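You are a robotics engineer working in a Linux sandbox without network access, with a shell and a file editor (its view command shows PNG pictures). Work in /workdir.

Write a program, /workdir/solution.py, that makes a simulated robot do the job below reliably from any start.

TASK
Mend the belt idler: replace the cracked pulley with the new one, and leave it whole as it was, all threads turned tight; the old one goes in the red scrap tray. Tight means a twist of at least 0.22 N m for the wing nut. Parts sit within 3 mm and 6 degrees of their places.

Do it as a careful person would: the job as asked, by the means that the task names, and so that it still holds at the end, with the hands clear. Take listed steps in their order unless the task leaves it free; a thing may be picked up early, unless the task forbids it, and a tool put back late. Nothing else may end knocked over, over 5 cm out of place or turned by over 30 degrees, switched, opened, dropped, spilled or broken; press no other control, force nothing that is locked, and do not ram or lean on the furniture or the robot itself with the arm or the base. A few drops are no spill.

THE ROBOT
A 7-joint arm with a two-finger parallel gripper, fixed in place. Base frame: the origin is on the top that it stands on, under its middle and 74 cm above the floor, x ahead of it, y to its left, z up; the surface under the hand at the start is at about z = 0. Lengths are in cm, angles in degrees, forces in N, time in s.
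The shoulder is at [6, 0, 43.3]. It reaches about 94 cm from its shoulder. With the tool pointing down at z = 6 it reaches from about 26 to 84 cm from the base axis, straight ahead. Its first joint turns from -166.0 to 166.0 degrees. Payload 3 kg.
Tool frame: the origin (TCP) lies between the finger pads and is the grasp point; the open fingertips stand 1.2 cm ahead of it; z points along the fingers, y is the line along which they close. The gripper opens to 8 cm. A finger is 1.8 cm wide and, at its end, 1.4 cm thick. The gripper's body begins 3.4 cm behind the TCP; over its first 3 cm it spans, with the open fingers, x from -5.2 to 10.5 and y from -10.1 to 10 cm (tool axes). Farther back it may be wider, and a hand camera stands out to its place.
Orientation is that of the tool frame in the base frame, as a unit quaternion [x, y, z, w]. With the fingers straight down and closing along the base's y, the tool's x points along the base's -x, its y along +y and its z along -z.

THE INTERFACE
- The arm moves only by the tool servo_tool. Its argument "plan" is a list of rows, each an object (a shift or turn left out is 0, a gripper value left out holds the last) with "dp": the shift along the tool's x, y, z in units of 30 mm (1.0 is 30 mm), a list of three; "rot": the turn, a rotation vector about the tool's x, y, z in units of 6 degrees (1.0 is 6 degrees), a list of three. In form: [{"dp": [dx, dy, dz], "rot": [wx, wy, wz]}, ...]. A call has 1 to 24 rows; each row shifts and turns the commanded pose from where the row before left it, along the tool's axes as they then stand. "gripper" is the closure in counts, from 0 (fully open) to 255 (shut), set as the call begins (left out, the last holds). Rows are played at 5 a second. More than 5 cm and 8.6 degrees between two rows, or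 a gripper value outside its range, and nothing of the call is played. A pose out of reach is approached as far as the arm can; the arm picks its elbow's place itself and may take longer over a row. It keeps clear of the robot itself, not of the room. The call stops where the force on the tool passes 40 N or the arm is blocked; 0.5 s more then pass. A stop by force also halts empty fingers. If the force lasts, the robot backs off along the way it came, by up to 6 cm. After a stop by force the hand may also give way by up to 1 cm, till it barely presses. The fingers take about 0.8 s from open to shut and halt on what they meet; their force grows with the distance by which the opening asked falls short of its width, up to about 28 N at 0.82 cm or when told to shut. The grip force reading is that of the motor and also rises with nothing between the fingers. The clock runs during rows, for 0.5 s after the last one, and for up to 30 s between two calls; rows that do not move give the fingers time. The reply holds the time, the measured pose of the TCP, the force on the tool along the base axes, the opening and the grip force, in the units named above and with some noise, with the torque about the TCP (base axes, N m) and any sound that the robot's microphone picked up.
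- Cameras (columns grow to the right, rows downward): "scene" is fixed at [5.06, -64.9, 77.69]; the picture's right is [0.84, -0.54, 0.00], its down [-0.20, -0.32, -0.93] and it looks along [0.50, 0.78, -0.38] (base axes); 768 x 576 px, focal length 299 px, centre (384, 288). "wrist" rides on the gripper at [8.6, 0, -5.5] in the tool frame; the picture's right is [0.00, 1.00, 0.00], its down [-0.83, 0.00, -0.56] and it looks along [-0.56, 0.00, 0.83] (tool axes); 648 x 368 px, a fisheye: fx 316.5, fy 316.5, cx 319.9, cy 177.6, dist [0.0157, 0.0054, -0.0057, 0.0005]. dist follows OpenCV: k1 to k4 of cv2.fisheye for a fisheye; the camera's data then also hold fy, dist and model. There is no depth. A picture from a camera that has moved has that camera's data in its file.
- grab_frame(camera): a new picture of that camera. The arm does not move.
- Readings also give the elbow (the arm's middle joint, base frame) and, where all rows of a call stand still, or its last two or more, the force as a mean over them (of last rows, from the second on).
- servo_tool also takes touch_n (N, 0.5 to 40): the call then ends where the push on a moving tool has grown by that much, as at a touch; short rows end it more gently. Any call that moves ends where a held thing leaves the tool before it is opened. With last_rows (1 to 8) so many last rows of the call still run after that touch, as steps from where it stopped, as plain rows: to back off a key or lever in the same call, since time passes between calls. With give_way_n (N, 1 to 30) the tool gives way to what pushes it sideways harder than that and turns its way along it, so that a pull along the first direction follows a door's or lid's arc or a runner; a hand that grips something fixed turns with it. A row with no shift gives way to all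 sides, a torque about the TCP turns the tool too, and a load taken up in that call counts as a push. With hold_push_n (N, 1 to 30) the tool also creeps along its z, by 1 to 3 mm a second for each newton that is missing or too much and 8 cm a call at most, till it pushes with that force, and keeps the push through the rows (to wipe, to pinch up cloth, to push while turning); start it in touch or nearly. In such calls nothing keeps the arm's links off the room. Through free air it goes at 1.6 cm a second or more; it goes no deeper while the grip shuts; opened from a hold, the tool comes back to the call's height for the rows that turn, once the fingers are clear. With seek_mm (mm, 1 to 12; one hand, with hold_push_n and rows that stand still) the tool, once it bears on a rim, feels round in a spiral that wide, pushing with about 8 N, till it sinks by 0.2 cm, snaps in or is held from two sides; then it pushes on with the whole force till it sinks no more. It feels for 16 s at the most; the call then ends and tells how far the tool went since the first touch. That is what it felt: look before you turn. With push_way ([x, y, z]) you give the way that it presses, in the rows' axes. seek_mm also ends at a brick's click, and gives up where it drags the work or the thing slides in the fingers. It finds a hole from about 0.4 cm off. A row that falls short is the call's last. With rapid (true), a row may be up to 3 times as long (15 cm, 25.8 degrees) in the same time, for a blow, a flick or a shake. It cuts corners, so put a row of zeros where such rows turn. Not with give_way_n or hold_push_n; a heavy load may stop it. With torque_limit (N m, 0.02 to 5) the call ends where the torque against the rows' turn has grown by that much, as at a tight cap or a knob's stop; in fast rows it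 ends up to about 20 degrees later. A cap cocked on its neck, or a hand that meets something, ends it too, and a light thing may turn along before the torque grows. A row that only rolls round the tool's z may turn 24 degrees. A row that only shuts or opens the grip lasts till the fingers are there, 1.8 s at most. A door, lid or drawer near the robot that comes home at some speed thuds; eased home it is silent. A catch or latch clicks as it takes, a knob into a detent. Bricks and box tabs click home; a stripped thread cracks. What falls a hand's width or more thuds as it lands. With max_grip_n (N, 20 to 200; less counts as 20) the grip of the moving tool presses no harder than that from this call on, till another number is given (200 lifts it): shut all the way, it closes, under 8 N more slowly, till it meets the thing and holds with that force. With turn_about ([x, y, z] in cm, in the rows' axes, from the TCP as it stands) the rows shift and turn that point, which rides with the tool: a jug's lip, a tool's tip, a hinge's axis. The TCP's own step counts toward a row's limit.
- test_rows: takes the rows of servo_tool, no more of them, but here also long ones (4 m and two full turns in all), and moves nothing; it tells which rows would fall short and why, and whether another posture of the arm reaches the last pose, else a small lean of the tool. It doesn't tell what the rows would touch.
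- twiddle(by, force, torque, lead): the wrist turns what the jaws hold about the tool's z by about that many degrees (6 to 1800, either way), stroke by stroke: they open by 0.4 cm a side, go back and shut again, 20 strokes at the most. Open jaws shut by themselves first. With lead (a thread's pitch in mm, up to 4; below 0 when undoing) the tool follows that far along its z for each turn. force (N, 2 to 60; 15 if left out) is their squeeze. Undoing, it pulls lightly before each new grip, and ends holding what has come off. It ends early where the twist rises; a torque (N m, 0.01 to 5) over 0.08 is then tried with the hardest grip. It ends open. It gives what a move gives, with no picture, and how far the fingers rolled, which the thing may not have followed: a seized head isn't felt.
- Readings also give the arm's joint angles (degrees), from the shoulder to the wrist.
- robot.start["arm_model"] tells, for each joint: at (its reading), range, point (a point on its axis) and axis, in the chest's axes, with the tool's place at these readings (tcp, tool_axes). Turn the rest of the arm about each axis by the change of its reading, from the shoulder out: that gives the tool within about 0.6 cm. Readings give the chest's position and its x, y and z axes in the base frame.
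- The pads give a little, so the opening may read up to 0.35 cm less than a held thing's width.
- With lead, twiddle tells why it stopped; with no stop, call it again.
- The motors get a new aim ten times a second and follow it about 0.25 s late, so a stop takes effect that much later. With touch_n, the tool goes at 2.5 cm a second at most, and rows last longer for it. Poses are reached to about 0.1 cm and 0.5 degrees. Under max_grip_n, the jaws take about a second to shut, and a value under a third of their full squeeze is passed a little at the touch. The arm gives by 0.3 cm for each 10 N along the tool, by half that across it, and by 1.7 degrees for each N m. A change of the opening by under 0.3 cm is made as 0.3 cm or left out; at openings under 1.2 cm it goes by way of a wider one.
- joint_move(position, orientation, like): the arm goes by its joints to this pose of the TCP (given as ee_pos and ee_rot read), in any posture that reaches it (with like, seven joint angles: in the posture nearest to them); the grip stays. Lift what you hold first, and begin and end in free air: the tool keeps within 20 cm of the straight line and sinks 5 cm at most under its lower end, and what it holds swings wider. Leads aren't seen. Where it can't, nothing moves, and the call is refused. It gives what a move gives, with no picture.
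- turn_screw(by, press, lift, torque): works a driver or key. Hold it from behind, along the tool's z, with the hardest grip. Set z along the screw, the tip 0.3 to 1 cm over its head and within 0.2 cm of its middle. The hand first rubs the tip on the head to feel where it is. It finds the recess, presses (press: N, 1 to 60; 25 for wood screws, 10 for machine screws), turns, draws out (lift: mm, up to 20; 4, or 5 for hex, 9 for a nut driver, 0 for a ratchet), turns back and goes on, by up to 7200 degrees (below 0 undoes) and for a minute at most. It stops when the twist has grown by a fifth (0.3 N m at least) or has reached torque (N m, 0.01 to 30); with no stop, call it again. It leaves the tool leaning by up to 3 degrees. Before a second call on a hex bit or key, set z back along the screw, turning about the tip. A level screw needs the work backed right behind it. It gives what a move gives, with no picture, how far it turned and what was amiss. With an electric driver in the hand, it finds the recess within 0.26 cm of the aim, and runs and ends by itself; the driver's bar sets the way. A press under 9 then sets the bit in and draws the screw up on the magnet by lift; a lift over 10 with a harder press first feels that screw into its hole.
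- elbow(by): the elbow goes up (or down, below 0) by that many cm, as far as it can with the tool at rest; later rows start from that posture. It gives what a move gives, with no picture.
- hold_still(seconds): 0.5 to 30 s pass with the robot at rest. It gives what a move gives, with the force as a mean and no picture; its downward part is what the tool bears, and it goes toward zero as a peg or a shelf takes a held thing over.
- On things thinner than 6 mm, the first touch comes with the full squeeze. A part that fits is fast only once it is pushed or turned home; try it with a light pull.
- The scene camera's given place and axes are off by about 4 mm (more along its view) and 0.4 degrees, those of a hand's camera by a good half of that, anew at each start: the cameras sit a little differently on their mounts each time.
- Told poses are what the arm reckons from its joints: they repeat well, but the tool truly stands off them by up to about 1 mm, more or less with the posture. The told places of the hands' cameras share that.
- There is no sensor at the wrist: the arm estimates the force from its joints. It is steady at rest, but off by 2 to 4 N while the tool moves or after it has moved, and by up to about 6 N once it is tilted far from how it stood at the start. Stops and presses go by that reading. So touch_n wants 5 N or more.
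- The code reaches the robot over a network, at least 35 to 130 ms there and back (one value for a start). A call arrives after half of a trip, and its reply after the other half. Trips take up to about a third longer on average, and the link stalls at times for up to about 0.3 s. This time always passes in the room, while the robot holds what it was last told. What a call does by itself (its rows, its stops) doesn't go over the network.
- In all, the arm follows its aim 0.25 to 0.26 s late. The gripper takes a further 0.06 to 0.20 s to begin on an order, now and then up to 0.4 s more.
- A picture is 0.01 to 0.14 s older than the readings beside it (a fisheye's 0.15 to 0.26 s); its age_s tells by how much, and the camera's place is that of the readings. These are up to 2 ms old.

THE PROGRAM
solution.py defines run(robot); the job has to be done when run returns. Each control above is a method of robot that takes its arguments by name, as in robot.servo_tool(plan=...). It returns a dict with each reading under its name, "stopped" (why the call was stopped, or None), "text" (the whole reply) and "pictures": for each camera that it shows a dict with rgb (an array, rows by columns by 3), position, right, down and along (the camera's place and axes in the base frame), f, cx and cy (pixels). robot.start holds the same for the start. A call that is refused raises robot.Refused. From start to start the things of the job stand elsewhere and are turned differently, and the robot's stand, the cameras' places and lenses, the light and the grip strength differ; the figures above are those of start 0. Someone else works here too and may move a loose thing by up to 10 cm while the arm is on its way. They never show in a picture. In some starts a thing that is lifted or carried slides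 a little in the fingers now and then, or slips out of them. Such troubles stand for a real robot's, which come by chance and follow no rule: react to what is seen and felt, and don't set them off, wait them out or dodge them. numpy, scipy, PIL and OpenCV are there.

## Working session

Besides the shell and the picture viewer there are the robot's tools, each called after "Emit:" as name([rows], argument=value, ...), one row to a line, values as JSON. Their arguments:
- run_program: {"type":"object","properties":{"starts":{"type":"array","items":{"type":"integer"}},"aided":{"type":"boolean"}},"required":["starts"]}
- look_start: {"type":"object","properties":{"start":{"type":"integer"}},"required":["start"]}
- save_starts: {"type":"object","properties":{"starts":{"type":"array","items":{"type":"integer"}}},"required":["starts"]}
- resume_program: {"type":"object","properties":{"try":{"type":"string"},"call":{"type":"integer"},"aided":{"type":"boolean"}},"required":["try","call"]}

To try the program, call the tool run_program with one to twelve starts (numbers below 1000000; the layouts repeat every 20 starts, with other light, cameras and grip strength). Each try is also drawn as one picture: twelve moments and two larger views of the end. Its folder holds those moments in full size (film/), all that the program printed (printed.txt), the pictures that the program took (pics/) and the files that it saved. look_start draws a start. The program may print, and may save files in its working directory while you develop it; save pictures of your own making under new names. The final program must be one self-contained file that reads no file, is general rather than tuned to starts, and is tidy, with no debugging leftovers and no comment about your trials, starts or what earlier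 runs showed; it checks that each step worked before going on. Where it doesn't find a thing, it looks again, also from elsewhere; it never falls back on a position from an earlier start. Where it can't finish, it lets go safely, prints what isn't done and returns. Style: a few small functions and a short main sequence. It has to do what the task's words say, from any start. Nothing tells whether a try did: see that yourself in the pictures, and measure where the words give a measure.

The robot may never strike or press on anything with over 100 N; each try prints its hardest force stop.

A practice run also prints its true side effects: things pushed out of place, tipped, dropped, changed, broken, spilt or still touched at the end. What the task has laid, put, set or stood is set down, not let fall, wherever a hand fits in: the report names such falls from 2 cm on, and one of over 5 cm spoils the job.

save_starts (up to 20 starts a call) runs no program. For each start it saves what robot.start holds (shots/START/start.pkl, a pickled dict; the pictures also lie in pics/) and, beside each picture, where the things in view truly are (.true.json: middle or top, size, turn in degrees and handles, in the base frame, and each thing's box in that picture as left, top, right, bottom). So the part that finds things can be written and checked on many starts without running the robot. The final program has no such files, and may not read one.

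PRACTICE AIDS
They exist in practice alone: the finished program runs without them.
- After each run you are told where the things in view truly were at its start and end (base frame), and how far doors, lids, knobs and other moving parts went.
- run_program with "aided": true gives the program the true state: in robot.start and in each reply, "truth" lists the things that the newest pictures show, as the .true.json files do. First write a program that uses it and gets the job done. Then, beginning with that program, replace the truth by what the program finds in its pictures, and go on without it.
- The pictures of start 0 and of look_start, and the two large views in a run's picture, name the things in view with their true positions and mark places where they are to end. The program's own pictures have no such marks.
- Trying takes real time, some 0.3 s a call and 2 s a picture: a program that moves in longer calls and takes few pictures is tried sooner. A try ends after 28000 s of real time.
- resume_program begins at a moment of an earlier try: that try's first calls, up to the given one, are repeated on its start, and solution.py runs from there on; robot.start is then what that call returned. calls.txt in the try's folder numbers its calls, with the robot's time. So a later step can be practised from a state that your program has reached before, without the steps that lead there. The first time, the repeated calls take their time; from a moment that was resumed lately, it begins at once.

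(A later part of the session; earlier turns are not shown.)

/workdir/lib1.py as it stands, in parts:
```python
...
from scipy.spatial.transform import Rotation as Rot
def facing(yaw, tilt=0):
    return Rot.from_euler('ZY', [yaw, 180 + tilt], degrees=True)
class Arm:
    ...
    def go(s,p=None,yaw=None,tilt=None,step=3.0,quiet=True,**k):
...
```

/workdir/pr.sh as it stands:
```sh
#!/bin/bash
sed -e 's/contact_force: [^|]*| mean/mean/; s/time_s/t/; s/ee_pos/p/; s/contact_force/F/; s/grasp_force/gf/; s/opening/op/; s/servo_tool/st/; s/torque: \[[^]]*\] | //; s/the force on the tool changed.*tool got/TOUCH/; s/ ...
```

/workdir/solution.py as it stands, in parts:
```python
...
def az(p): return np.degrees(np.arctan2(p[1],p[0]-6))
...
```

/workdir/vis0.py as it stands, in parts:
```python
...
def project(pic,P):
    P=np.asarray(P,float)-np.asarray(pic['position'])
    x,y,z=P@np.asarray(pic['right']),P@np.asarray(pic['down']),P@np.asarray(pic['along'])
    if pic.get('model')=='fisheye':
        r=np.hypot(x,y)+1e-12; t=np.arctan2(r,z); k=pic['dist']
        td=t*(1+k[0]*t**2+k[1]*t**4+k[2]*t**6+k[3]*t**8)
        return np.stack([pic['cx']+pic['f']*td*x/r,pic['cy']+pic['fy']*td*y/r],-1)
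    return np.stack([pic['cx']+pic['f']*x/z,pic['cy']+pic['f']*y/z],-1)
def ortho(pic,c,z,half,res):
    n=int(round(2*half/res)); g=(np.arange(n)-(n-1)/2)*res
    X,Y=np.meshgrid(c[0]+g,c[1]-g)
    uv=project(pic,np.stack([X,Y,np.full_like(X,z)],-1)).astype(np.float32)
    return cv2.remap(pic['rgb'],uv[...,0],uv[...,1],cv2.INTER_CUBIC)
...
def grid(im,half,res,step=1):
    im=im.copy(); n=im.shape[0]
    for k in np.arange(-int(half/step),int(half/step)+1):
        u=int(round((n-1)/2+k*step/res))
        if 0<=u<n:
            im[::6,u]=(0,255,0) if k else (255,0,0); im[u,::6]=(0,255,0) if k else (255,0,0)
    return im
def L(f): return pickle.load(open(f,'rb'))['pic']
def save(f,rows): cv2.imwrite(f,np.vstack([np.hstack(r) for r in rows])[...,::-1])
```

```bash
cd /workdir; python3 - <<'E'
s=open('lib1.py').read()
s=s.replace("def facing","import builtins\ndef print(*a):\n    with open('log.txt','a') as f: builtins.print(*a,file=f)\ndef facing",1)
old=open('lib1.py').read()
open('lib1.py','w').write(s)
t=open('solution.py').read().replace(old,s)
t+="""        a.go(N+[0,0,2],az(N)+90 if False else None) if False else None
        a.go(S+[0,0,15],A,quiet=False); print(a.last['joint angles'],a.last['elbow'])
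""".replace("        a.go(N+[0,0,2],az(N)+90 if False else None) if False else None\n","        a.go(N+[0,0,2],quiet=False); print(a.last['joint angles'],a.last['elbow']); a.go(N+[0,0,12],quiet=False); print(a.last['joint angles'])\n")
open('solution.py','w').write(t)
E
```

```text
(no output)
```

Emit:
run_program(starts=[11,12,13,14,15,16,17,18,19,22], aided=true)

```text
start 11: the program ran to its end; ended at 42 s after 28 calls; force stops 0; side effects: none; picture: runs/009_start11/film.png
truly, at the start (base frame, cm): new pulley middle [40.1, 9.5, 1.3], turned -177.0 degrees; spacer collar middle [35.7, 37.1, 6.6], turned 45.0 degrees; wing nut middle [35.7, 37.1, 8.4], turned 45.0 degrees; cracked pulley middle [35.7, 37.1, 4.7], turned 45.0 degrees; red scrap tray top [60.3, 55.3, 0.4], turned 15.0 degrees; leaflet middle [23.2, 63.9, 13.3], turned 58.0 degrees
truly, at the end (base frame, cm): new pulley middle [40.1, 9.5, 1.3], turned -177.0 degrees; spacer collar middle [35.7, 37.1, 6.6], turned 45.0 degrees; wing nut middle [35.7, 37.1, 8.4], turned 45.0 degrees; cracked pulley middle [35.7, 37.1, 4.7], turned 45.0 degrees; red scrap tray top [60.3, 55.3, 0.4], turned 15.0 degrees; leaflet middle [23.2, 63.9, 13.3], turned 58.0 degrees; scrap tray middle [60.3, 55.3, 1.8], turned 15.0 degrees; ribbon reel middle [44.5, 0.7, 0.9], turned 36.0 degrees

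start 12: the program ran to its end; ended at 36 s after 28 calls; force stops 0; side effects: none; picture: runs/009_start12/film.png
truly, at the start (base frame, cm): new pulley middle [49.1, -2.3, 1.3], turned -1.0 degrees; spacer collar middle [56.5, 16.0, 6.6], turned 0.0 degrees; wing nut middle [56.5, 16.0, 8.4], turned 0.0 degrees; cracked pulley middle [56.5, 16.0, 4.7], turned 0.0 degrees; red scrap tray top [84.6, 7.3, 0.4], turned -22.0 degrees; ribbon reel middle [37.0, -16.0, 0.9], turned -9.0 degrees; leaflet middle [48.5, 36.6, 13.3], turned -1.0 degrees
truly, at the end (base frame, cm): new pulley middle [49.1, -2.3, 1.3], turned -1.0 degrees; spacer collar middle [56.5, 16.0, 6.6], turned 0.0 degrees; wing nut middle [56.5, 16.0, 8.4], turned 0.0 degrees; cracked pulley middle [56.5, 16.0, 4.7], turned 0.0 degrees; red scrap tray top [84.6, 7.3, 0.4], turned -22.0 degrees; leaflet middle [48.5, 36.6, 13.3], turned -1.0 degrees; scrap tray middle [84.6, 7.3, 1.8], turned -22.0 degrees; ribbon reel middle [37.0, -16.0, 0.9], turned -9.0 degrees

start 13: the program ran to its end; ended at 36 s after 28 calls; force stops 0; side effects: none; picture: runs/009_start13/film.png
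truly, at the start (base frame, cm): new pulley middle [57.2, 10.1, 1.3], turned 137.0 degrees; spacer collar middle [56.5, 26.0, 6.6], turned 0.0 degrees; wing nut middle [56.5, 26.0, 8.4], turned 0.0 degrees; cracked pulley middle [56.5, 26.0, 4.7], turned 0.0 degrees; red scrap tray top [85.3, 19.8, 0.4], turned -27.0 degrees; leaflet middle [53.7, 62.6, 13.3], turned -5.0 degrees
truly, at the end (base frame, cm): new pulley middle [57.2, 10.1, 1.3], turned 137.0 degrees; spacer collar middle [56.5, 26.0, 6.6], turned 0.0 degrees; wing nut middle [56.5, 26.0, 8.4], turned 0.0 degrees; cracked pulley middle [56.5, 26.0, 4.7], turned 0.0 degrees; red scrap tray top [85.3, 19.8, 0.4], turned -27.0 degrees; scrap tray middle [85.3, 19.8, 1.8], turned -27.0 degrees; leaflet middle [53.7, 62.6, 13.3], turned -5.0 degrees; ribbon reel middle [37.0, -6.0, 0.9], turned -9.0 degrees

start 14: the program ran to its end; ended at 40 s after 28 calls; force stops 0; side effects: none; picture: runs/009_start14/film.png
truly, at the start (base frame, cm): new pulley middle [3.0, 42.9, 1.3], turned 84.0 degrees; spacer collar middle [21.6, 58.3, 6.6], turned 45.0 degrees; wing nut middle [21.6, 58.3, 8.4], turned 45.0 degrees; cracked pulley middle [21.6, 58.3, 4.7], turned 45.0 degrees; red scrap tray top [35.9, 73.5, 0.4], turned 80.0 degrees; leaflet middle [1.4, 80.5, 13.3], turned 54.0 degrees
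truly, at the end (base frame, cm): new pulley middle [3.0, 42.9, 1.3], turned 84.0 degrees; spacer collar middle [21.6, 58.3, 6.6], turned 45.0 degrees; wing nut middle [21.6, 58.3, 8.4], turned 45.0 degrees; cracked pulley middle [21.6, 58.3, 4.7], turned 45.0 degrees; red scrap tray top [35.9, 73.5, 0.4], turned 80.0 degrees; scrap tray middle [35.9, 73.5, 1.8], turned 80.0 degrees; leaflet middle [1.4, 80.5, 13.3], turned 54.0 degrees; ribbon reel middle [30.4, 21.9, 0.9], turned 36.0 degrees

start 15: the program ran to its end; ended at 26 s after 19 calls; force stops 0; side effects: none; picture: runs/009_start15/film.png
truly, at the start (base frame, cm): new pulley middle [57.7, 30.4, 1.3], turned -73.0 degrees; spacer collar middle [56.5, 21.0, 6.6], turned 0.0 degrees; wing nut middle [56.5, 21.0, 8.4], turned 0.0 degrees; cracked pulley middle [56.5, 21.0, 4.7], turned 0.0 degrees; red scrap tray top [78.5, 14.0, 0.4], turned 1.0 degrees; ribbon reel middle [37.0, -11.0, 0.9], turned -9.0 degrees
truly, at the end (base frame, cm): new pulley middle [57.7, 30.4, 1.3], turned -73.0 degrees; spacer collar middle [56.5, 21.0, 6.6], turned 0.0 degrees; wing nut middle [56.5, 21.0, 8.4], turned 0.0 degrees; cracked pulley middle [56.5, 21.0, 4.7], turned 0.0 degrees; red scrap tray top [78.5, 14.0, 0.4], turned 1.0 degrees; scrap tray middle [78.5, 14.0, 1.8], turned 1.0 degrees; leaflet middle [51.5, 48.2, 13.3], turned 7.0 degrees; ribbon reel middle [37.0, -11.0, 0.9], turned -9.0 degrees

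start 16: the program ran to its end; ended at 43 s after 28 calls; force stops 0; side effects: none; picture: runs/009_start16/film.png
truly, at the start (base frame, cm): new pulley middle [28.7, -2.9, 1.3], turned 19.0 degrees; spacer collar middle [54.8, -18.0, 6.6], turned -45.0 degrees; wing nut middle [54.8, -18.0, 8.4], turned -45.0 degrees; cracked pulley middle [54.8, -18.0, 4.7], turned -45.0 degrees; red scrap tray top [68.8, -33.9, 0.4], turned -65.0 degrees; ribbon reel middle [18.4, -26.9, 0.9], turned -54.0 degrees
truly, at the end (base frame, cm): new pulley middle [23.9, -1.3, 1.3], turned 18.0 degrees; spacer collar middle [54.8, -18.0, 6.6], turned -45.0 degrees; wing nut middle [54.8, -18.0, 8.4], turned -45.0 degrees; cracked pulley middle [54.8, -18.0, 4.7], turned -45.0 degrees; red scrap tray top [68.8, -33.9, 0.4], turned -65.0 degrees; scrap tray middle [68.8, -33.9, 1.8], turned -65.0 degrees; leaflet middle [69.8, 4.2, 13.3], turned -24.0 degrees; ribbon reel middle [18.4, -26.9, 0.9], turned -54.0 degrees

start 17: the program ran to its end; ended at 39 s after 28 calls; force stops 0; side effects: none; picture: runs/009_start17/film.png
truly, at the start (base frame, cm): new pulley middle [36.6, 23.0, 1.3], turned 49.0 degrees; spacer collar middle [35.7, 44.2, 6.6], turned 45.0 degrees; wing nut middle [35.7, 44.2, 8.4], turned 45.0 degrees; cracked pulley middle [35.7, 44.2, 4.7], turned 45.0 degrees; red scrap tray top [59.6, 55.3, 0.4], turned 84.0 degrees; ribbon reel middle [44.5, 7.8, 0.9], turned 36.0 degrees
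truly, at the end (base frame, cm): new pulley middle [36.6, 23.0, 1.3], turned 49.0 degrees; spacer collar middle [35.7, 44.2, 6.6], turned 45.0 degrees; wing nut middle [35.7, 44.2, 8.4], turned 45.0 degrees; cracked pulley middle [35.7, 44.2, 4.7], turned 45.0 degrees; red scrap tray top [59.6, 55.3, 0.4], turned 84.0 degrees; scrap tray middle [59.6, 55.3, 1.8], turned 84.0 degrees; leaflet middle [8.3, 58.8, 13.3], turned 61.0 degrees; ribbon reel middle [44.5, 7.8, 0.9], turned 36.0 degrees

start 18: the program ran to its end; ended at 37 s after 28 calls; force stops 0; side effects: none; picture: runs/009_start18/film.png
truly, at the start (base frame, cm): new pulley middle [33.8, 18.1, 1.3], turned -169.0 degrees; spacer collar middle [56.5, 26.0, 6.6], turned 0.0 degrees; wing nut middle [56.5, 26.0, 8.4], turned 0.0 degrees; cracked pulley middle [56.5, 26.0, 4.7], turned 0.0 degrees; red scrap tray top [76.4, 23.1, 0.4], turned 39.0 degrees; ribbon reel middle [37.0, -6.0, 0.9], turned -9.0 degrees
truly, at the end (base frame, cm): new pulley middle [33.8, 18.1, 1.3], turned -169.0 degrees; spacer collar middle [56.5, 26.0, 6.6], turned 0.0 degrees; wing nut middle [56.5, 26.0, 8.4], turned 0.0 degrees; cracked pulley middle [56.5, 26.0, 4.7], turned 0.0 degrees; red scrap tray top [76.4, 23.1, 0.4], turned 39.0 degrees; scrap tray middle [76.4, 23.1, 1.8], turned 39.0 degrees; leaflet middle [57.2, 54.4, 13.3], turned -14.0 degrees; ribbon reel middle [37.0, -6.0, 0.9], turned -9.0 degrees

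start 19: the program ran to its end; ended at 37 s after 28 calls; force stops 0; side effects: none; picture: runs/009_start19/film.png
truly, at the start (base frame, cm): new pulley middle [27.1, 66.1, 1.3], turned 53.0 degrees; spacer collar middle [26.0, 43.5, 6.6], turned -90.0 degrees; wing nut middle [26.0, 43.5, 8.4], turned -90.0 degrees; cracked pulley middle [26.0, 43.5, 4.7], turned -90.0 degrees; red scrap tray top [26.8, 23.4, 0.4], turned -78.0 degrees; leaflet middle [57.0, 35.5, 13.3], turned -101.0 degrees; scrap tray middle [26.8, 23.4, 1.8], turned -78.0 degrees
truly, at the end (base frame, cm): new pulley middle [27.1, 66.1, 1.3], turned 53.0 degrees; spacer collar middle [26.0, 43.5, 6.6], turned -90.0 degrees; wing nut middle [26.0, 43.5, 8.4], turned -90.0 degrees; cracked pulley middle [26.0, 43.5, 4.7], turned -90.0 degrees; red scrap tray top [26.8, 23.4, 0.4], turned -78.0 degrees; scrap tray middle [26.8, 23.4, 1.8], turned -78.0 degrees; leaflet middle [57.0, 35.5, 13.3], turned -101.0 degrees; ribbon reel middle [-6.0, 63.0, 0.9], turned -99.0 degrees

start 22: the program ran to its end; ended at 39 s after 28 calls; force stops 0; side effects: none; picture: runs/009_start22/film.png
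truly, at the start (base frame, cm): new pulley middle [27.3, -14.5, 1.3], turned 133.0 degrees; spacer collar middle [51.3, -14.5, 6.6], turned -45.0 degrees; wing nut middle [51.3, -14.5, 8.4], turned -45.0 degrees; cracked pulley middle [51.3, -14.5, 4.7], turned -45.0 degrees; red scrap tray top [71.8, -38.4, 0.4], turned -29.0 degrees
truly, at the end (base frame, cm): new pulley middle [27.3, -14.5, 1.3], turned 133.0 degrees; spacer collar middle [51.3, -14.5, 6.6], turned -45.0 degrees; wing nut middle [51.3, -14.5, 8.4], turned -45.0 degrees; cracked pulley middle [51.3, -14.5, 4.7], turned -45.0 degrees; red scrap tray top [71.8, -38.4, 0.4], turned -29.0 degrees; leaflet middle [71.8, 10.7, 13.3], turned -42.0 degrees; scrap tray middle [71.8, -38.4, 1.8], turned -29.0 degrees; ribbon reel middle [14.9, -23.3, 0.9], turned -54.0 degrees
```

```bash
cd /workdir; for s in 16 22; do ./pr.sh runs/009_start$s/log.txt 210 | grep -v "truth [ABCn]" | sed 's/, (.spacer.*//'; done; grep -h SHORT runs/00[89]*/log.txt runs/008*/printed.txt; python3 -c "
import cv2,numpy as np
ims=[cv2.imread(f'runs/{d}/{n}.png') for d,n in [('009_start16','B'),('009_start16','p1'),('008_start9','C'),('009_start15','B'),('008_start4','C'),('009_start11','A')]]
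cv2.imwrite('pics/a.png',np.vstack([np.hstack(ims[i:i+2]) for i in (0,2,4)]))"
```

```text
>> st {'plan': 11} t: 32.1 | p: [28.74, -2.98, 15.05] | F: [1.6, 1.2, 0.1] | op: 8.0 | gf: 0.1 yaw 82.7
[74.1, 10.1, -56.3, 173.7, 86.1, 8.3, -150.5] [15.3, 7.81, 73.6]
   truth p0 [('new pulle', [28.7, -2.9, 1.3], 19.0, 0)
>> st {'plan': 3} t: 33.4 | p: [28.68, -2.91, 6.93] | F: [2.9, 0.3, 0.4] | op: 8.0 | gf: 0.0 yaw 83.0
[66.3, 40.9, -41.0, 162.0, 119.2, 29.8, -172.6] [21.2, 21.11, 63.08]
   truth p1 [('new pulle', [28.7, -2.9, 1.3], 19.0, 0)
>> st {'plan': 13} t: 37.0 | p: [28.68, -2.86, 15.04] | F: [2.3, 0.0, -0.6] | op: 8.0 | gf: 0.1 yaw -7.5
[80.0, 11.6, -61.4, 173.8, 86.4, 10.3, -59.9] [14.89, 8.77, 73.51]
   truth p2 [('new pulle', [28.7, -2.9, 1.3], 19.0, 0)
>> st {'plan': 5} t: 38.7 | p: [28.67, -2.91, 1.97] | F: [1.0, 0.3, -0.5] | op: 8.0 | gf: 0.0 yaw -7.5
[64.8, 53.5, -35.5, 156.0, 127.3, 35.9, -84.1] [22.91, 24.61, 56.71]
>> st {'plan': 4} t: 40.1 | p: [28.71, -2.94, 12.01] | F: [0.2, 0.3, -0.2] | op: 8.0 | gf: 0.2 yaw -7.5
[73.0, 26.1, -51.0, 168.4, 104.7, 20.8, -73.3]
>> st {'plan': 11} t: 42.9 | p: [54.94, -17.88, 15.04] | F: [1.3, 0.6, 0.0] | op: 8.0 | gf: 0.1 yaw -20.0
[42.2, 49.8, -58.7, 126.4, 66.4, 45.4, -42.7] [30.71, 12.89, 60.4]
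>> st {'plan': 8} t: 27.9 | p: [27.33, -14.36, 15.17] | F: [0.5, 0.4, 0.7] | op: 8.0 | gf: 0.0 yaw 55.5
[-70.0, 5.2, 18.6, 173.7, -60.6, 2.4, -46.3] [12.09, -9.09, 74.09]
   truth p0 [('new pulle', [27.3, -14.5, 1.3], 133.0, 0)
>> st {'plan': 3} t: 29.2 | p: [27.29, -14.47, 6.95] | F: [-0.5, -0.6, 2.1] | op: 8.0 | gf: 0.0 yaw 55.8
[-67.2, 30.9, 13.2, 153.9, -120.4, 7.7, 9.0] [16.71, -20.6, 66.3]
   truth p1 [('new pulle', [27.3, -14.5, 1.3], 133.0, 0)
>> st {'plan': 13} t: 33.3 | p: [27.31, -14.43, 15.09] | F: [0.2, -1.7, 0.2] | op: 8.0 | gf: 0.0 yaw -34.4
[10.5, 23.9, -59.1, 159.7, -109.3, -21.7, 98.8] [23.71, -3.88, 70.48]
   truth p2 [('new pulle', [27.3, -14.5, 1.3], 133.0, 0)
>> st {'plan': 5} t: 35.1 | p: [27.3, -14.49, 1.96] | F: [-0.5, -0.3, 2.3] | op: 8.0 | gf: 0.0 yaw -34.2
[-11.2, 48.9, -25.8, 161.2, -37.4, -32.6, 38.1] [33.39, -9.1, 58.51]
>> st {'plan': 4} t: 36.5 | p: [27.28, -14.58, 12.0] | F: [0.0, -0.8, 0.9] | op: 8.0 | gf: 0.0 yaw -34.3
[-16.8, 17.0, -29.9, 172.3, -49.1, -11.0, 37.3]
>> st {'plan': 9} t: 38.9 | p: [51.34, -14.43, 14.98] | F: [-1.2, -1.3, 1.4] | op: 8.0 | gf: 0.0 yaw -17.8
[-47.5, 24.3, 25.3, 139.3, -29.5, 21.1, 21.5] [22.0, -12.21, 69.0]
```

View /workdir/pics/a.png

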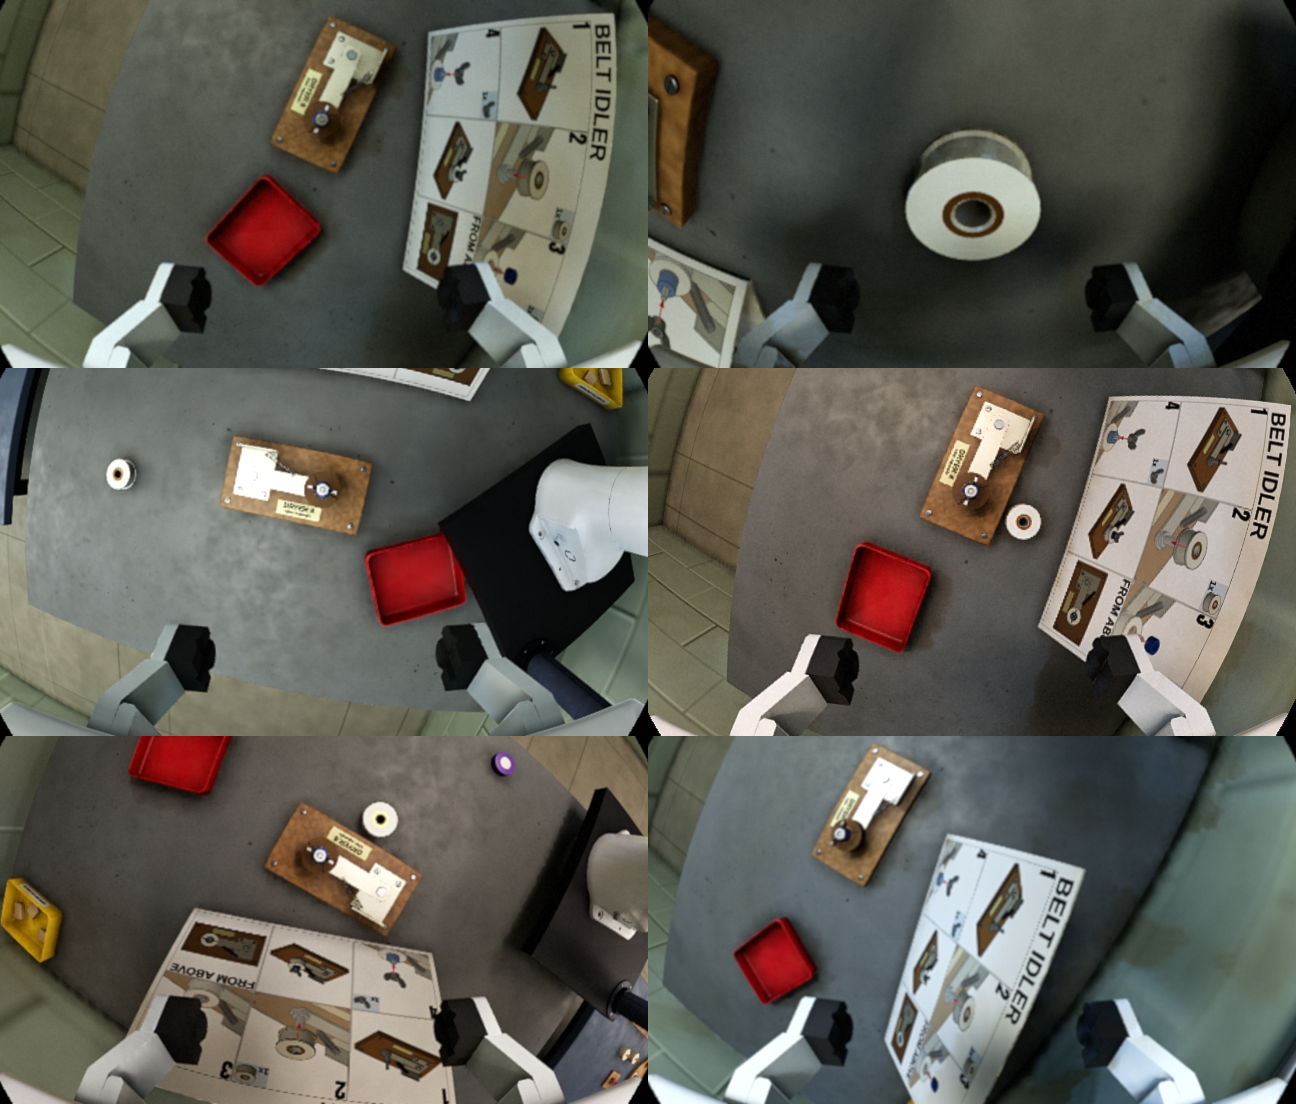

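```bash
cd /workdir; cat >> vis0.py <<'E'
import glob
def runs(): return sorted(glob.glob('runs/00[89]_start*'),key=lambda d:int(d.split('start')[1]))
def truth(d):
    T={}
    for n in ('n3','C','B','A'):
        for t in pickle.load(open(f'{d}/{n}.pkl','rb'))['truth']: T[t['name']]=t
    return T
E
python3 -c "
from vis0 import *
p=L('runs/009_start18/B.pkl'); q=L('runs/008_start9/C.pkl');q2=L('runs/008_start2/C.pkl')
n=L('runs/008_start0/n0.pkl')
save('pics/a.png',[[grid(ortho(p,(51.5,26),1.5,12.5,.05),12.5,.05),grid(ortho(q,(0,0),10,25,.1),25,.1,5),grid(ortho(q2,(0,0),10,25,.1),25,.1,5)]])
from scipy.optimize import least_squares
"

```

```text
(no output)
```

View /workdir/pics/a.png

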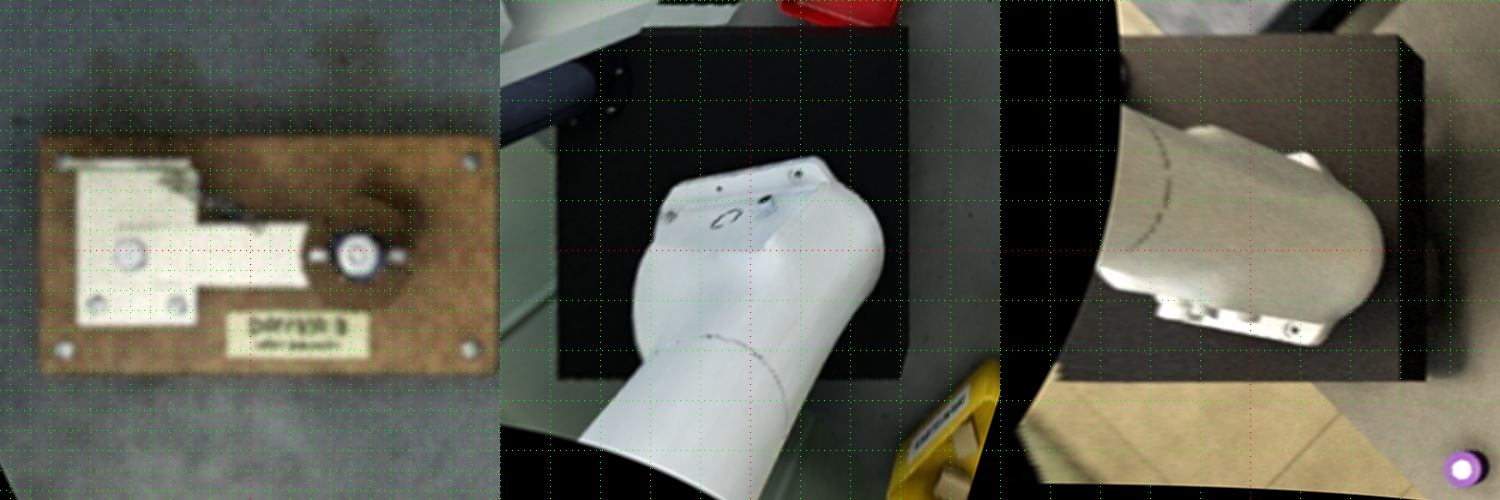

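```bash
mkdir -p /workdir/src; cd /workdir; cat > src/1_head.py <<'E'
"""Mend the belt idler: swap the cracked pulley for the new one and do the wing nut up again.

Lengths are in cm and angles in degrees, in the base frame unless a name says otherwise.
The hand's yaw is the heading in which its camera looks; the jaws close across that heading.
"""
from dataclasses import dataclass

import cv2
import numpy as np
from scipy import ndimage
from scipy.optimize import least_squares, minimize
from scipy.spatial.transform import Rotation as Rot

E
cat > src/2_vision.py <<'E'

# ---------------------------------------------------------------- pictures

def unit(angle):
    return np.stack([np.cos(np.radians(angle)), np.sin(np.radians(angle))], -1)


def at(xy, z):
    xy = np.asarray(xy, float)[..., :2]
    return np.concatenate([xy, np.broadcast_to(z, xy.shape[:-1])[..., None]], -1)


def local(xy, origin, angle):
    """The coordinates of points in a frame with this origin and heading."""
    d = np.asarray(xy)[..., :2] - origin[:2]
    return d @ unit(angle), d @ unit(angle + 90)


def square(centre, half, step):
    ticks = np.arange(-round(half / step), round(half / step) + 1) * step
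    return np.stack(np.meshgrid(ticks, ticks), -1) + np.asarray(centre)[:2]


def sample(image, pixels):
    flat = np.asarray(pixels).reshape(-1, 2).T[::-1]
    layers = [ndimage.map_coordinates(layer, flat, order=1, mode="nearest") for layer in np.moveaxis(image, -1, 0)]
    return np.stack(layers, -1).reshape(*pixels.shape[:-1], -1)


class View:
    """A picture of the hand camera; `mount` corrects the camera's shift and turn on the hand."""

    def __init__(self, picture, mount=np.zeros(6)):
        self.picture = picture
        self.remount(mount)
        self.log = np.log(cv2.GaussianBlur(picture["rgb"].astype(np.float32), (0, 0), 0.8) + 8)
        gx, gy = (cv2.Sobel(self.log, cv2.CV_32F, *order, scale=1 / 8) for order in ((1, 0), (0, 1)))
        xx, yy, xy = (gx * gx).mean(2), (gy * gy).mean(2), (gx * gy).mean(2)
        self.edges = np.dstack([xx - yy, 2 * xy]) / (xx + yy + 0.04 ** 2)[..., None]

    def remount(self, mount):
        axes = np.array([self.picture[key] for key in ("right", "down", "along")]).T
        self.position = self.picture["position"] + axes @ mount[:3]
        self.axes = axes @ Rot.from_rotvec(mount[3:], degrees=True).as_matrix()
        return self

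    def project(self, points):
        x, y, z = np.moveaxis((points - self.position) @ self.axes, -1, 0)
        r, p = np.hypot(x, y) + 1e-9, self.picture
        theta = np.arctan2(r, z)
        bent = theta * np.polyval([*p["dist"][::-1], 1], theta ** 2) / r
        return np.stack([p["cx"] + p["f"] * bent * x, p["cy"] + p["fy"] * bent * y], -1)

    def shows(self, points):
        """Whether points lie in the picture and clear of the open fingers."""
        u, v = np.moveaxis(self.project(points), -1, 0)
        return (abs(u - 324) < 290) & (v > 2) & ((v < 245) | (abs(u - 324) < 95) & (v < 365))

    def colour(self, points):
        """Logarithms of red, green and blue."""
        return sample(self.log, self.project(points))

    def edge_fit(self, points, tangents):
        """From -1 to 1: how well the picture has edges through the points along the tangents."""
        pixels = self.project(points)
        du, dv = np.moveaxis(self.project(points + 0.01 * tangents) - pixels, -1, 0)
        edges = sample(self.edges, pixels)
        return (edges[..., 0] * (dv * dv - du * du) - edges[..., 1] * 2 * du * dv) / (du * du + dv * dv + 1e-12)


def ramp(value, low, high):
    return np.clip((value - low) / (high - low), 0, 1)


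def redness(log):
    return ramp(log[..., 0] - log[..., 1], 0.8, 1.1)


def brownness(log):
    return ramp(log[..., 0] - log[..., 2], 0.35, 0.75) * ramp(log[..., 0] - log[..., 1], 0.1, 0.25) * (1 - redness(log))


def blueness(log):
    return ramp(log[..., 2] - log[..., 1], 0.3, 0.6) * ramp(log[..., 1] - log[..., 0], -0.1, 0.1)


def match_shape(view, centre, height, tint, shape, turns):
    """Best place and heading of a flat shape, which tells where the tint is (1) and is not (-1)."""
    grid, patch = square(centre, 60, 0.4), square((0, 0), 16, 0.4)
    seen = view.shows(at(grid, height))
    image = ((2 * tint(view.colour(at(grid, height))) - 1) * seen).astype(np.float32)
    best = (-1, None, None)
    for angle in turns:
        kernel = shape(*local(patch, np.zeros(2), angle)).astype(np.float32)
        kernel /= 2 * np.where(kernel > 0, kernel[kernel > 0].sum(), -kernel[kernel < 0].sum())
        scores = cv2.filter2D(image, -1, kernel, borderType=cv2.BORDER_CONSTANT)
        peak = np.unravel_index(scores.argmax(), scores.shape)
        best = max(best, (scores[peak], grid[peak], angle), key=lambda found: found[0])
    return best


def box(x, y, left, right, half_width):
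    return (x > left) & (x < right) & (abs(y) < half_width)


def board_shape(x, y):
    """The wooden board with its steel arm and bracket; the stud is the origin."""
    steel = box(x, y, -14, -3, 1.5) | box(x, y - 0.5, -14, -8, 4)
    return 2 * (box(x, y, -16, 7, 6) & ~steel) - 1 * box(x, y, -17.5, 8.5, 7.5)


def tray_shape(x, y):
    return 2 * box(x, y, -8, 8, 6.5) - 1 * box(x, y, -9.5, 9.5, 8)
E
cat > tv.py <<'E'
import sys,time
from vis0 import runs,truth,L,save,np,cv2,pickle
exec(open('src/1_head.py').read()+open('src/2_vision.py').read())
E
cat > t1.py <<'E'
exec(open('tv.py').read())
for d in runs():
    T=truth(d); S=np.array(T['wing nut']['centre']); out=d[8:]
    for n in 'ABC':
        v=View(L(f'{d}/{n}.pkl'))
        s,p,a=match_shape(v,v.position,1.5,brownness,board_shape,range(0,360,5))
        out+=' | %s %.2f e%.1f a%d'%(n,s,np.linalg.norm(p-S[:2]),(a-T['wing nut']['yaw']+180)%360-180)
        s,p,a=match_shape(v,v.position,3,redness,tray_shape,range(0,180,5))
        t=T['red scrap tray']
        out+='  T %.2f e%.1f a%d'%(s,np.linalg.norm(p-t['top'][:2]),(a-t['yaw']+90)%180-90)
    print(out)
E
sed -i 's/square((0, 0), 16, 0.4)/square((0, 0), 20, 0.4)/' src/2_vision.py; time python3 t1.py
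```

```text
_start0 | A 0.62 e0.3 a0  T 0.66 e1.0 a-1 | B 0.61 e0.6 a0  T 0.79 e0.3 a-1 | C 0.59 e0.4 a0  T 0.71 e0.2 a-1
_start1 | A 0.73 e0.4 a0  T 0.88 e0.5 a0 | B 0.69 e0.5 a0  T 0.89 e0.5 a0 | C 0.67 e0.4 a0  T 0.54 e0.7 a0
_start2 | A 0.66 e0.7 a0  T 0.61 e2.7 a-1 | B 0.71 e0.7 a0  T 0.52 e0.4 a-1 | C 0.67 e0.5 a0  T 0.66 e0.8 a4
_start3 | A 0.62 e0.9 a0  T 0.70 e1.2 a2 | B 0.76 e0.3 a0  T 0.78 e0.3 a2 | C 0.74 e0.5 a0  T 0.45 e0.7 a-3
_start4 | A 0.60 e0.6 a-5  T 0.77 e0.7 a-1 | B 0.64 e0.5 a0  T 0.56 e1.4 a-1 | C 0.63 e0.4 a0  T 0.53 e0.9 a-1
_start5 | A 0.58 e0.4 a0  T 0.71 e1.4 a-2 | B 0.49 e0.2 a0  T 0.85 e0.5 a-2 | C 0.46 e0.3 a0  T 0.83 e0.5 a-2
_start7 | A 0.72 e0.1 a0  T 0.77 e0.6 a1 | B 0.71 e0.4 a0  T 0.83 e0.7 a1 | C 0.73 e0.3 a0  T 0.81 e0.4 a1
_start8 | A 0.61 e0.3 a0  T 0.63 e0.8 a-2 | B 0.56 e0.4 a0  T 0.87 e0.3 a-2 | C 0.56 e0.5 a0  T 0.79 e0.2 a-2
_start9 | A 0.62 e0.5 a0  T 0.55 e0.9 a-1 | B 0.45 e0.2 a0  T 0.63 e1.7 a-86 | C 0.45 e0.5 a0  T 0.84 e0.6 a-1
_start10 | A 0.59 e0.6 a0  T 0.41 e1.1 a-1 | B 0.46 e0.4 a0  T 0.66 e0.7 a-1 | C 0.46 e0.1 a0  T 0.77 e0.6 a-1
_start11 | A 0.27 e0.9 a0  T 0.62 e1.4 a0 | B 0.25 e0.3 a0  T 0.81 e0.3 a0 | C 0.23 e0.4 a0  T 0.85 e0.4 a0
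_start12 | A 0.61 e0.4 a0  T 0.85 e0.5 a-3 | B 0.41 e0.4 a0  T 0.60 e0.6 a2 | C 0.43 e0.4 a0  T 0.68 e0.8 a-3
_start13 | A 0.64 e0.8 a0  T 0.72 e2.0 a2 | B 0.68 e0.7 a0  T 0.55 e1.3 a-3 | C 0.67 e0.6 a0  T 0.64 e0.7 a2
_start14 | A 0.74 e0.2 a0  T 0.39 e3.3 a-85 | B 0.72 e0.2 a0  T 0.85 e0.6 a0 | C 0.72 e0.1 a0  T 0.88 e0.3 a0
_start15 | A 0.51 e1.3 a-90  T 0.66 e2.4 a89 | B 0.63 e0.1 a0  T 0.73 e0.6 a-1 | C 0.64 e0.1 a0  T 0.69 e0.1 a4
_start16 | A 0.51 e0.4 a0  T 0.83 e0.1 a0 | B 0.69 e0.0 a0  T 0.85 e0.3 a0 | C 0.68 e0.2 a0  T 0.84 e0.3 a0
_start17 | A 0.57 e0.5 a0  T 0.49 e1.7 a1 | B 0.28 e0.3 a0  T 0.74 e0.6 a1 | C 0.37 e0.1 a0  T 0.77 e0.3 a-4
_start18 | A 0.58 e0.7 a0  T 0.58 e1.8 a1 | B 0.34 e0.5 a0  T 0.86 e0.2 a1 | C 0.36 e0.5 a0  T 0.91 e0.7 a1
_start19 | A 0.39 e68.9 a-5  T 0.72 e0.3 a-2 | B 0.40 e0.4 a0  T 0.61 e1.2 a3 | C 0.42 e0.5 a0  T 0.87 e0.1 a-2
_start22 | A 0.55 e0.2 a0  T 0.58 e2.0 a9 | B 0.66 e0.1 a0  T 0.54 e1.2 a-1 | C 0.64 e0.1 a0  T 0.63 e0.3 a-1
real	0m21.677s
user	0m21.787s
sys	0m0.068s
```

```bash
cd /workdir; python3 - <<'E'
s=open('src/2_vision.py').read()
s=s.replace("""        gx, gy = (cv2""","""        cast = (self.log - self.log[..., 1:2])[:240, 100:550].reshape(-1, 3)
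        grey = cast[abs(cast).max(1) < 0.35]
        self.log -= np.median(grey, 0) if len(grey) > 0.2 * len(cast) else 0
        gx, gy = (cv2""")
s=s.replace("ramp(log[..., 0] - log[..., 2], 0.35, 0.75) * ramp(log[..., 0] - log[..., 1], 0.1, 0.25)","ramp(log[..., 0] - log[..., 2], 0.25, 0.55) * ramp(log[..., 0] - log[..., 1], 0.08, 0.2)")
open('src/2_vision.py','w').write(s)
E
python3 t1.py | sed 's/  T [^|]*//g'; python3 - <<'E'
exec(open('tv.py').read())
rows=[]
for d,n in [('009_start19','A'),('009_start15','A'),('009_start11','C')]:
    v=View(L(f'runs/{d}/{n}.pkl')); rows.append([v.picture['rgb'][::1,::1],np.dstack([brownness(v.log)*255,redness(v.log)*255,blueness(v.log)*255]).astype(np.uint8)])
save('pics/a.png',rows)
E
```

```text
_start0 | A 0.68 e0.6 a0| B 0.71 e0.6 a0| C 0.68 e0.4 a0
_start1 | A 0.76 e0.4 a0| B 0.75 e0.5 a0| C 0.73 e0.4 a0
_start2 | A 0.66 e0.7 a0| B 0.65 e0.7 a0| C 0.58 e0.5 a0
_start3 | A 0.63 e0.9 a0| B 0.77 e0.3 a0| C 0.75 e0.5 a0
_start4 | A 0.60 e0.6 a0| B 0.65 e0.5 a0| C 0.64 e0.4 a0
_start5 | A 0.58 e0.3 a5| B 0.66 e0.2 a0| C 0.66 e0.1 a0
_start7 | A 0.77 e0.1 a0| B 0.74 e0.4 a0| C 0.77 e0.3 a0
_start8 | A 0.67 e0.3 a0| B 0.66 e0.4 a0| C 0.66 e0.5 a0
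_start9 | A 0.71 e0.1 a0| B 0.70 e0.2 a0| C 0.69 e0.3 a0
_start10 | A 0.61 e0.6 a0| B 0.69 e0.5 a0| C 0.66 e0.4 a0
_start11 | A 0.69 e0.4 a0| B 0.71 e0.3 a0| C 0.71 e0.2 a0
_start12 | A 0.68 e0.4 a0| B 0.64 e0.4 a0| C 0.67 e0.4 a0
_start13 | A 0.64 e0.8 a0| B 0.69 e0.7 a0| C 0.68 e0.6 a0
_start14 | A 0.74 e0.2 a0| B 0.75 e0.2 a0| C 0.75 e0.1 a0
_start15 | A 0.48 e1.5 a-90| B 0.64 e0.1 a0| C 0.65 e0.1 a0
_start16 | A 0.52 e0.4 a0| B 0.74 e0.0 a0| C 0.75 e0.2 a0
_start17 | A 0.65 e0.3 a0| B 0.71 e0.1 a0| C 0.77 e0.1 a0
_start18 | A 0.65 e0.7 a0| B 0.68 e0.7 a0| C 0.66 e0.5 a0
_start19 | A 0.59 e0.2 a0| B 0.64 e0.3 a0| C 0.64 e0.1 a0
_start22 | A 0.55 e0.2 a0| B 0.70 e0.1 a0| C 0.68 e0.1 a0
```

View /workdir/pics/a.png

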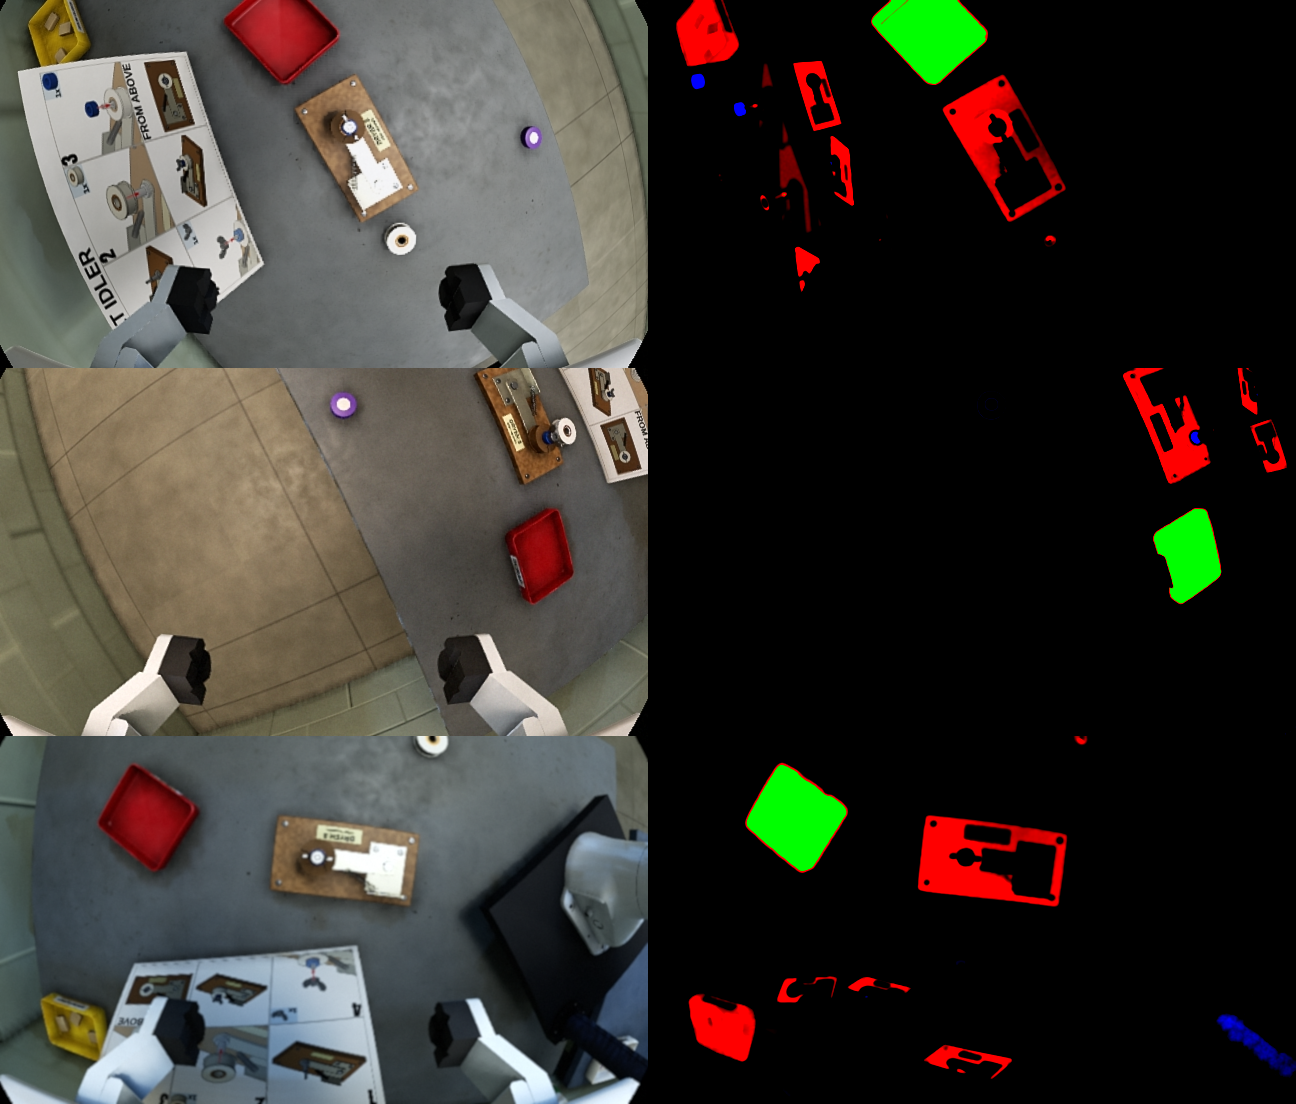

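```bash
cd /workdir; python3 - <<'E'
exec(open('tv.py').read())
from vis0 import ortho
R=runs(); rows=[]
for n in ('n0','n1','n2','n4'):
    rows.append([ortho(L(f'{d}/{n}.pkl'),truth(d)['wing nut']['centre'],8.4,2.8,.035) for d in R[::2]])
save('pics/a.png',rows)
E
```

```text
(no output)
```

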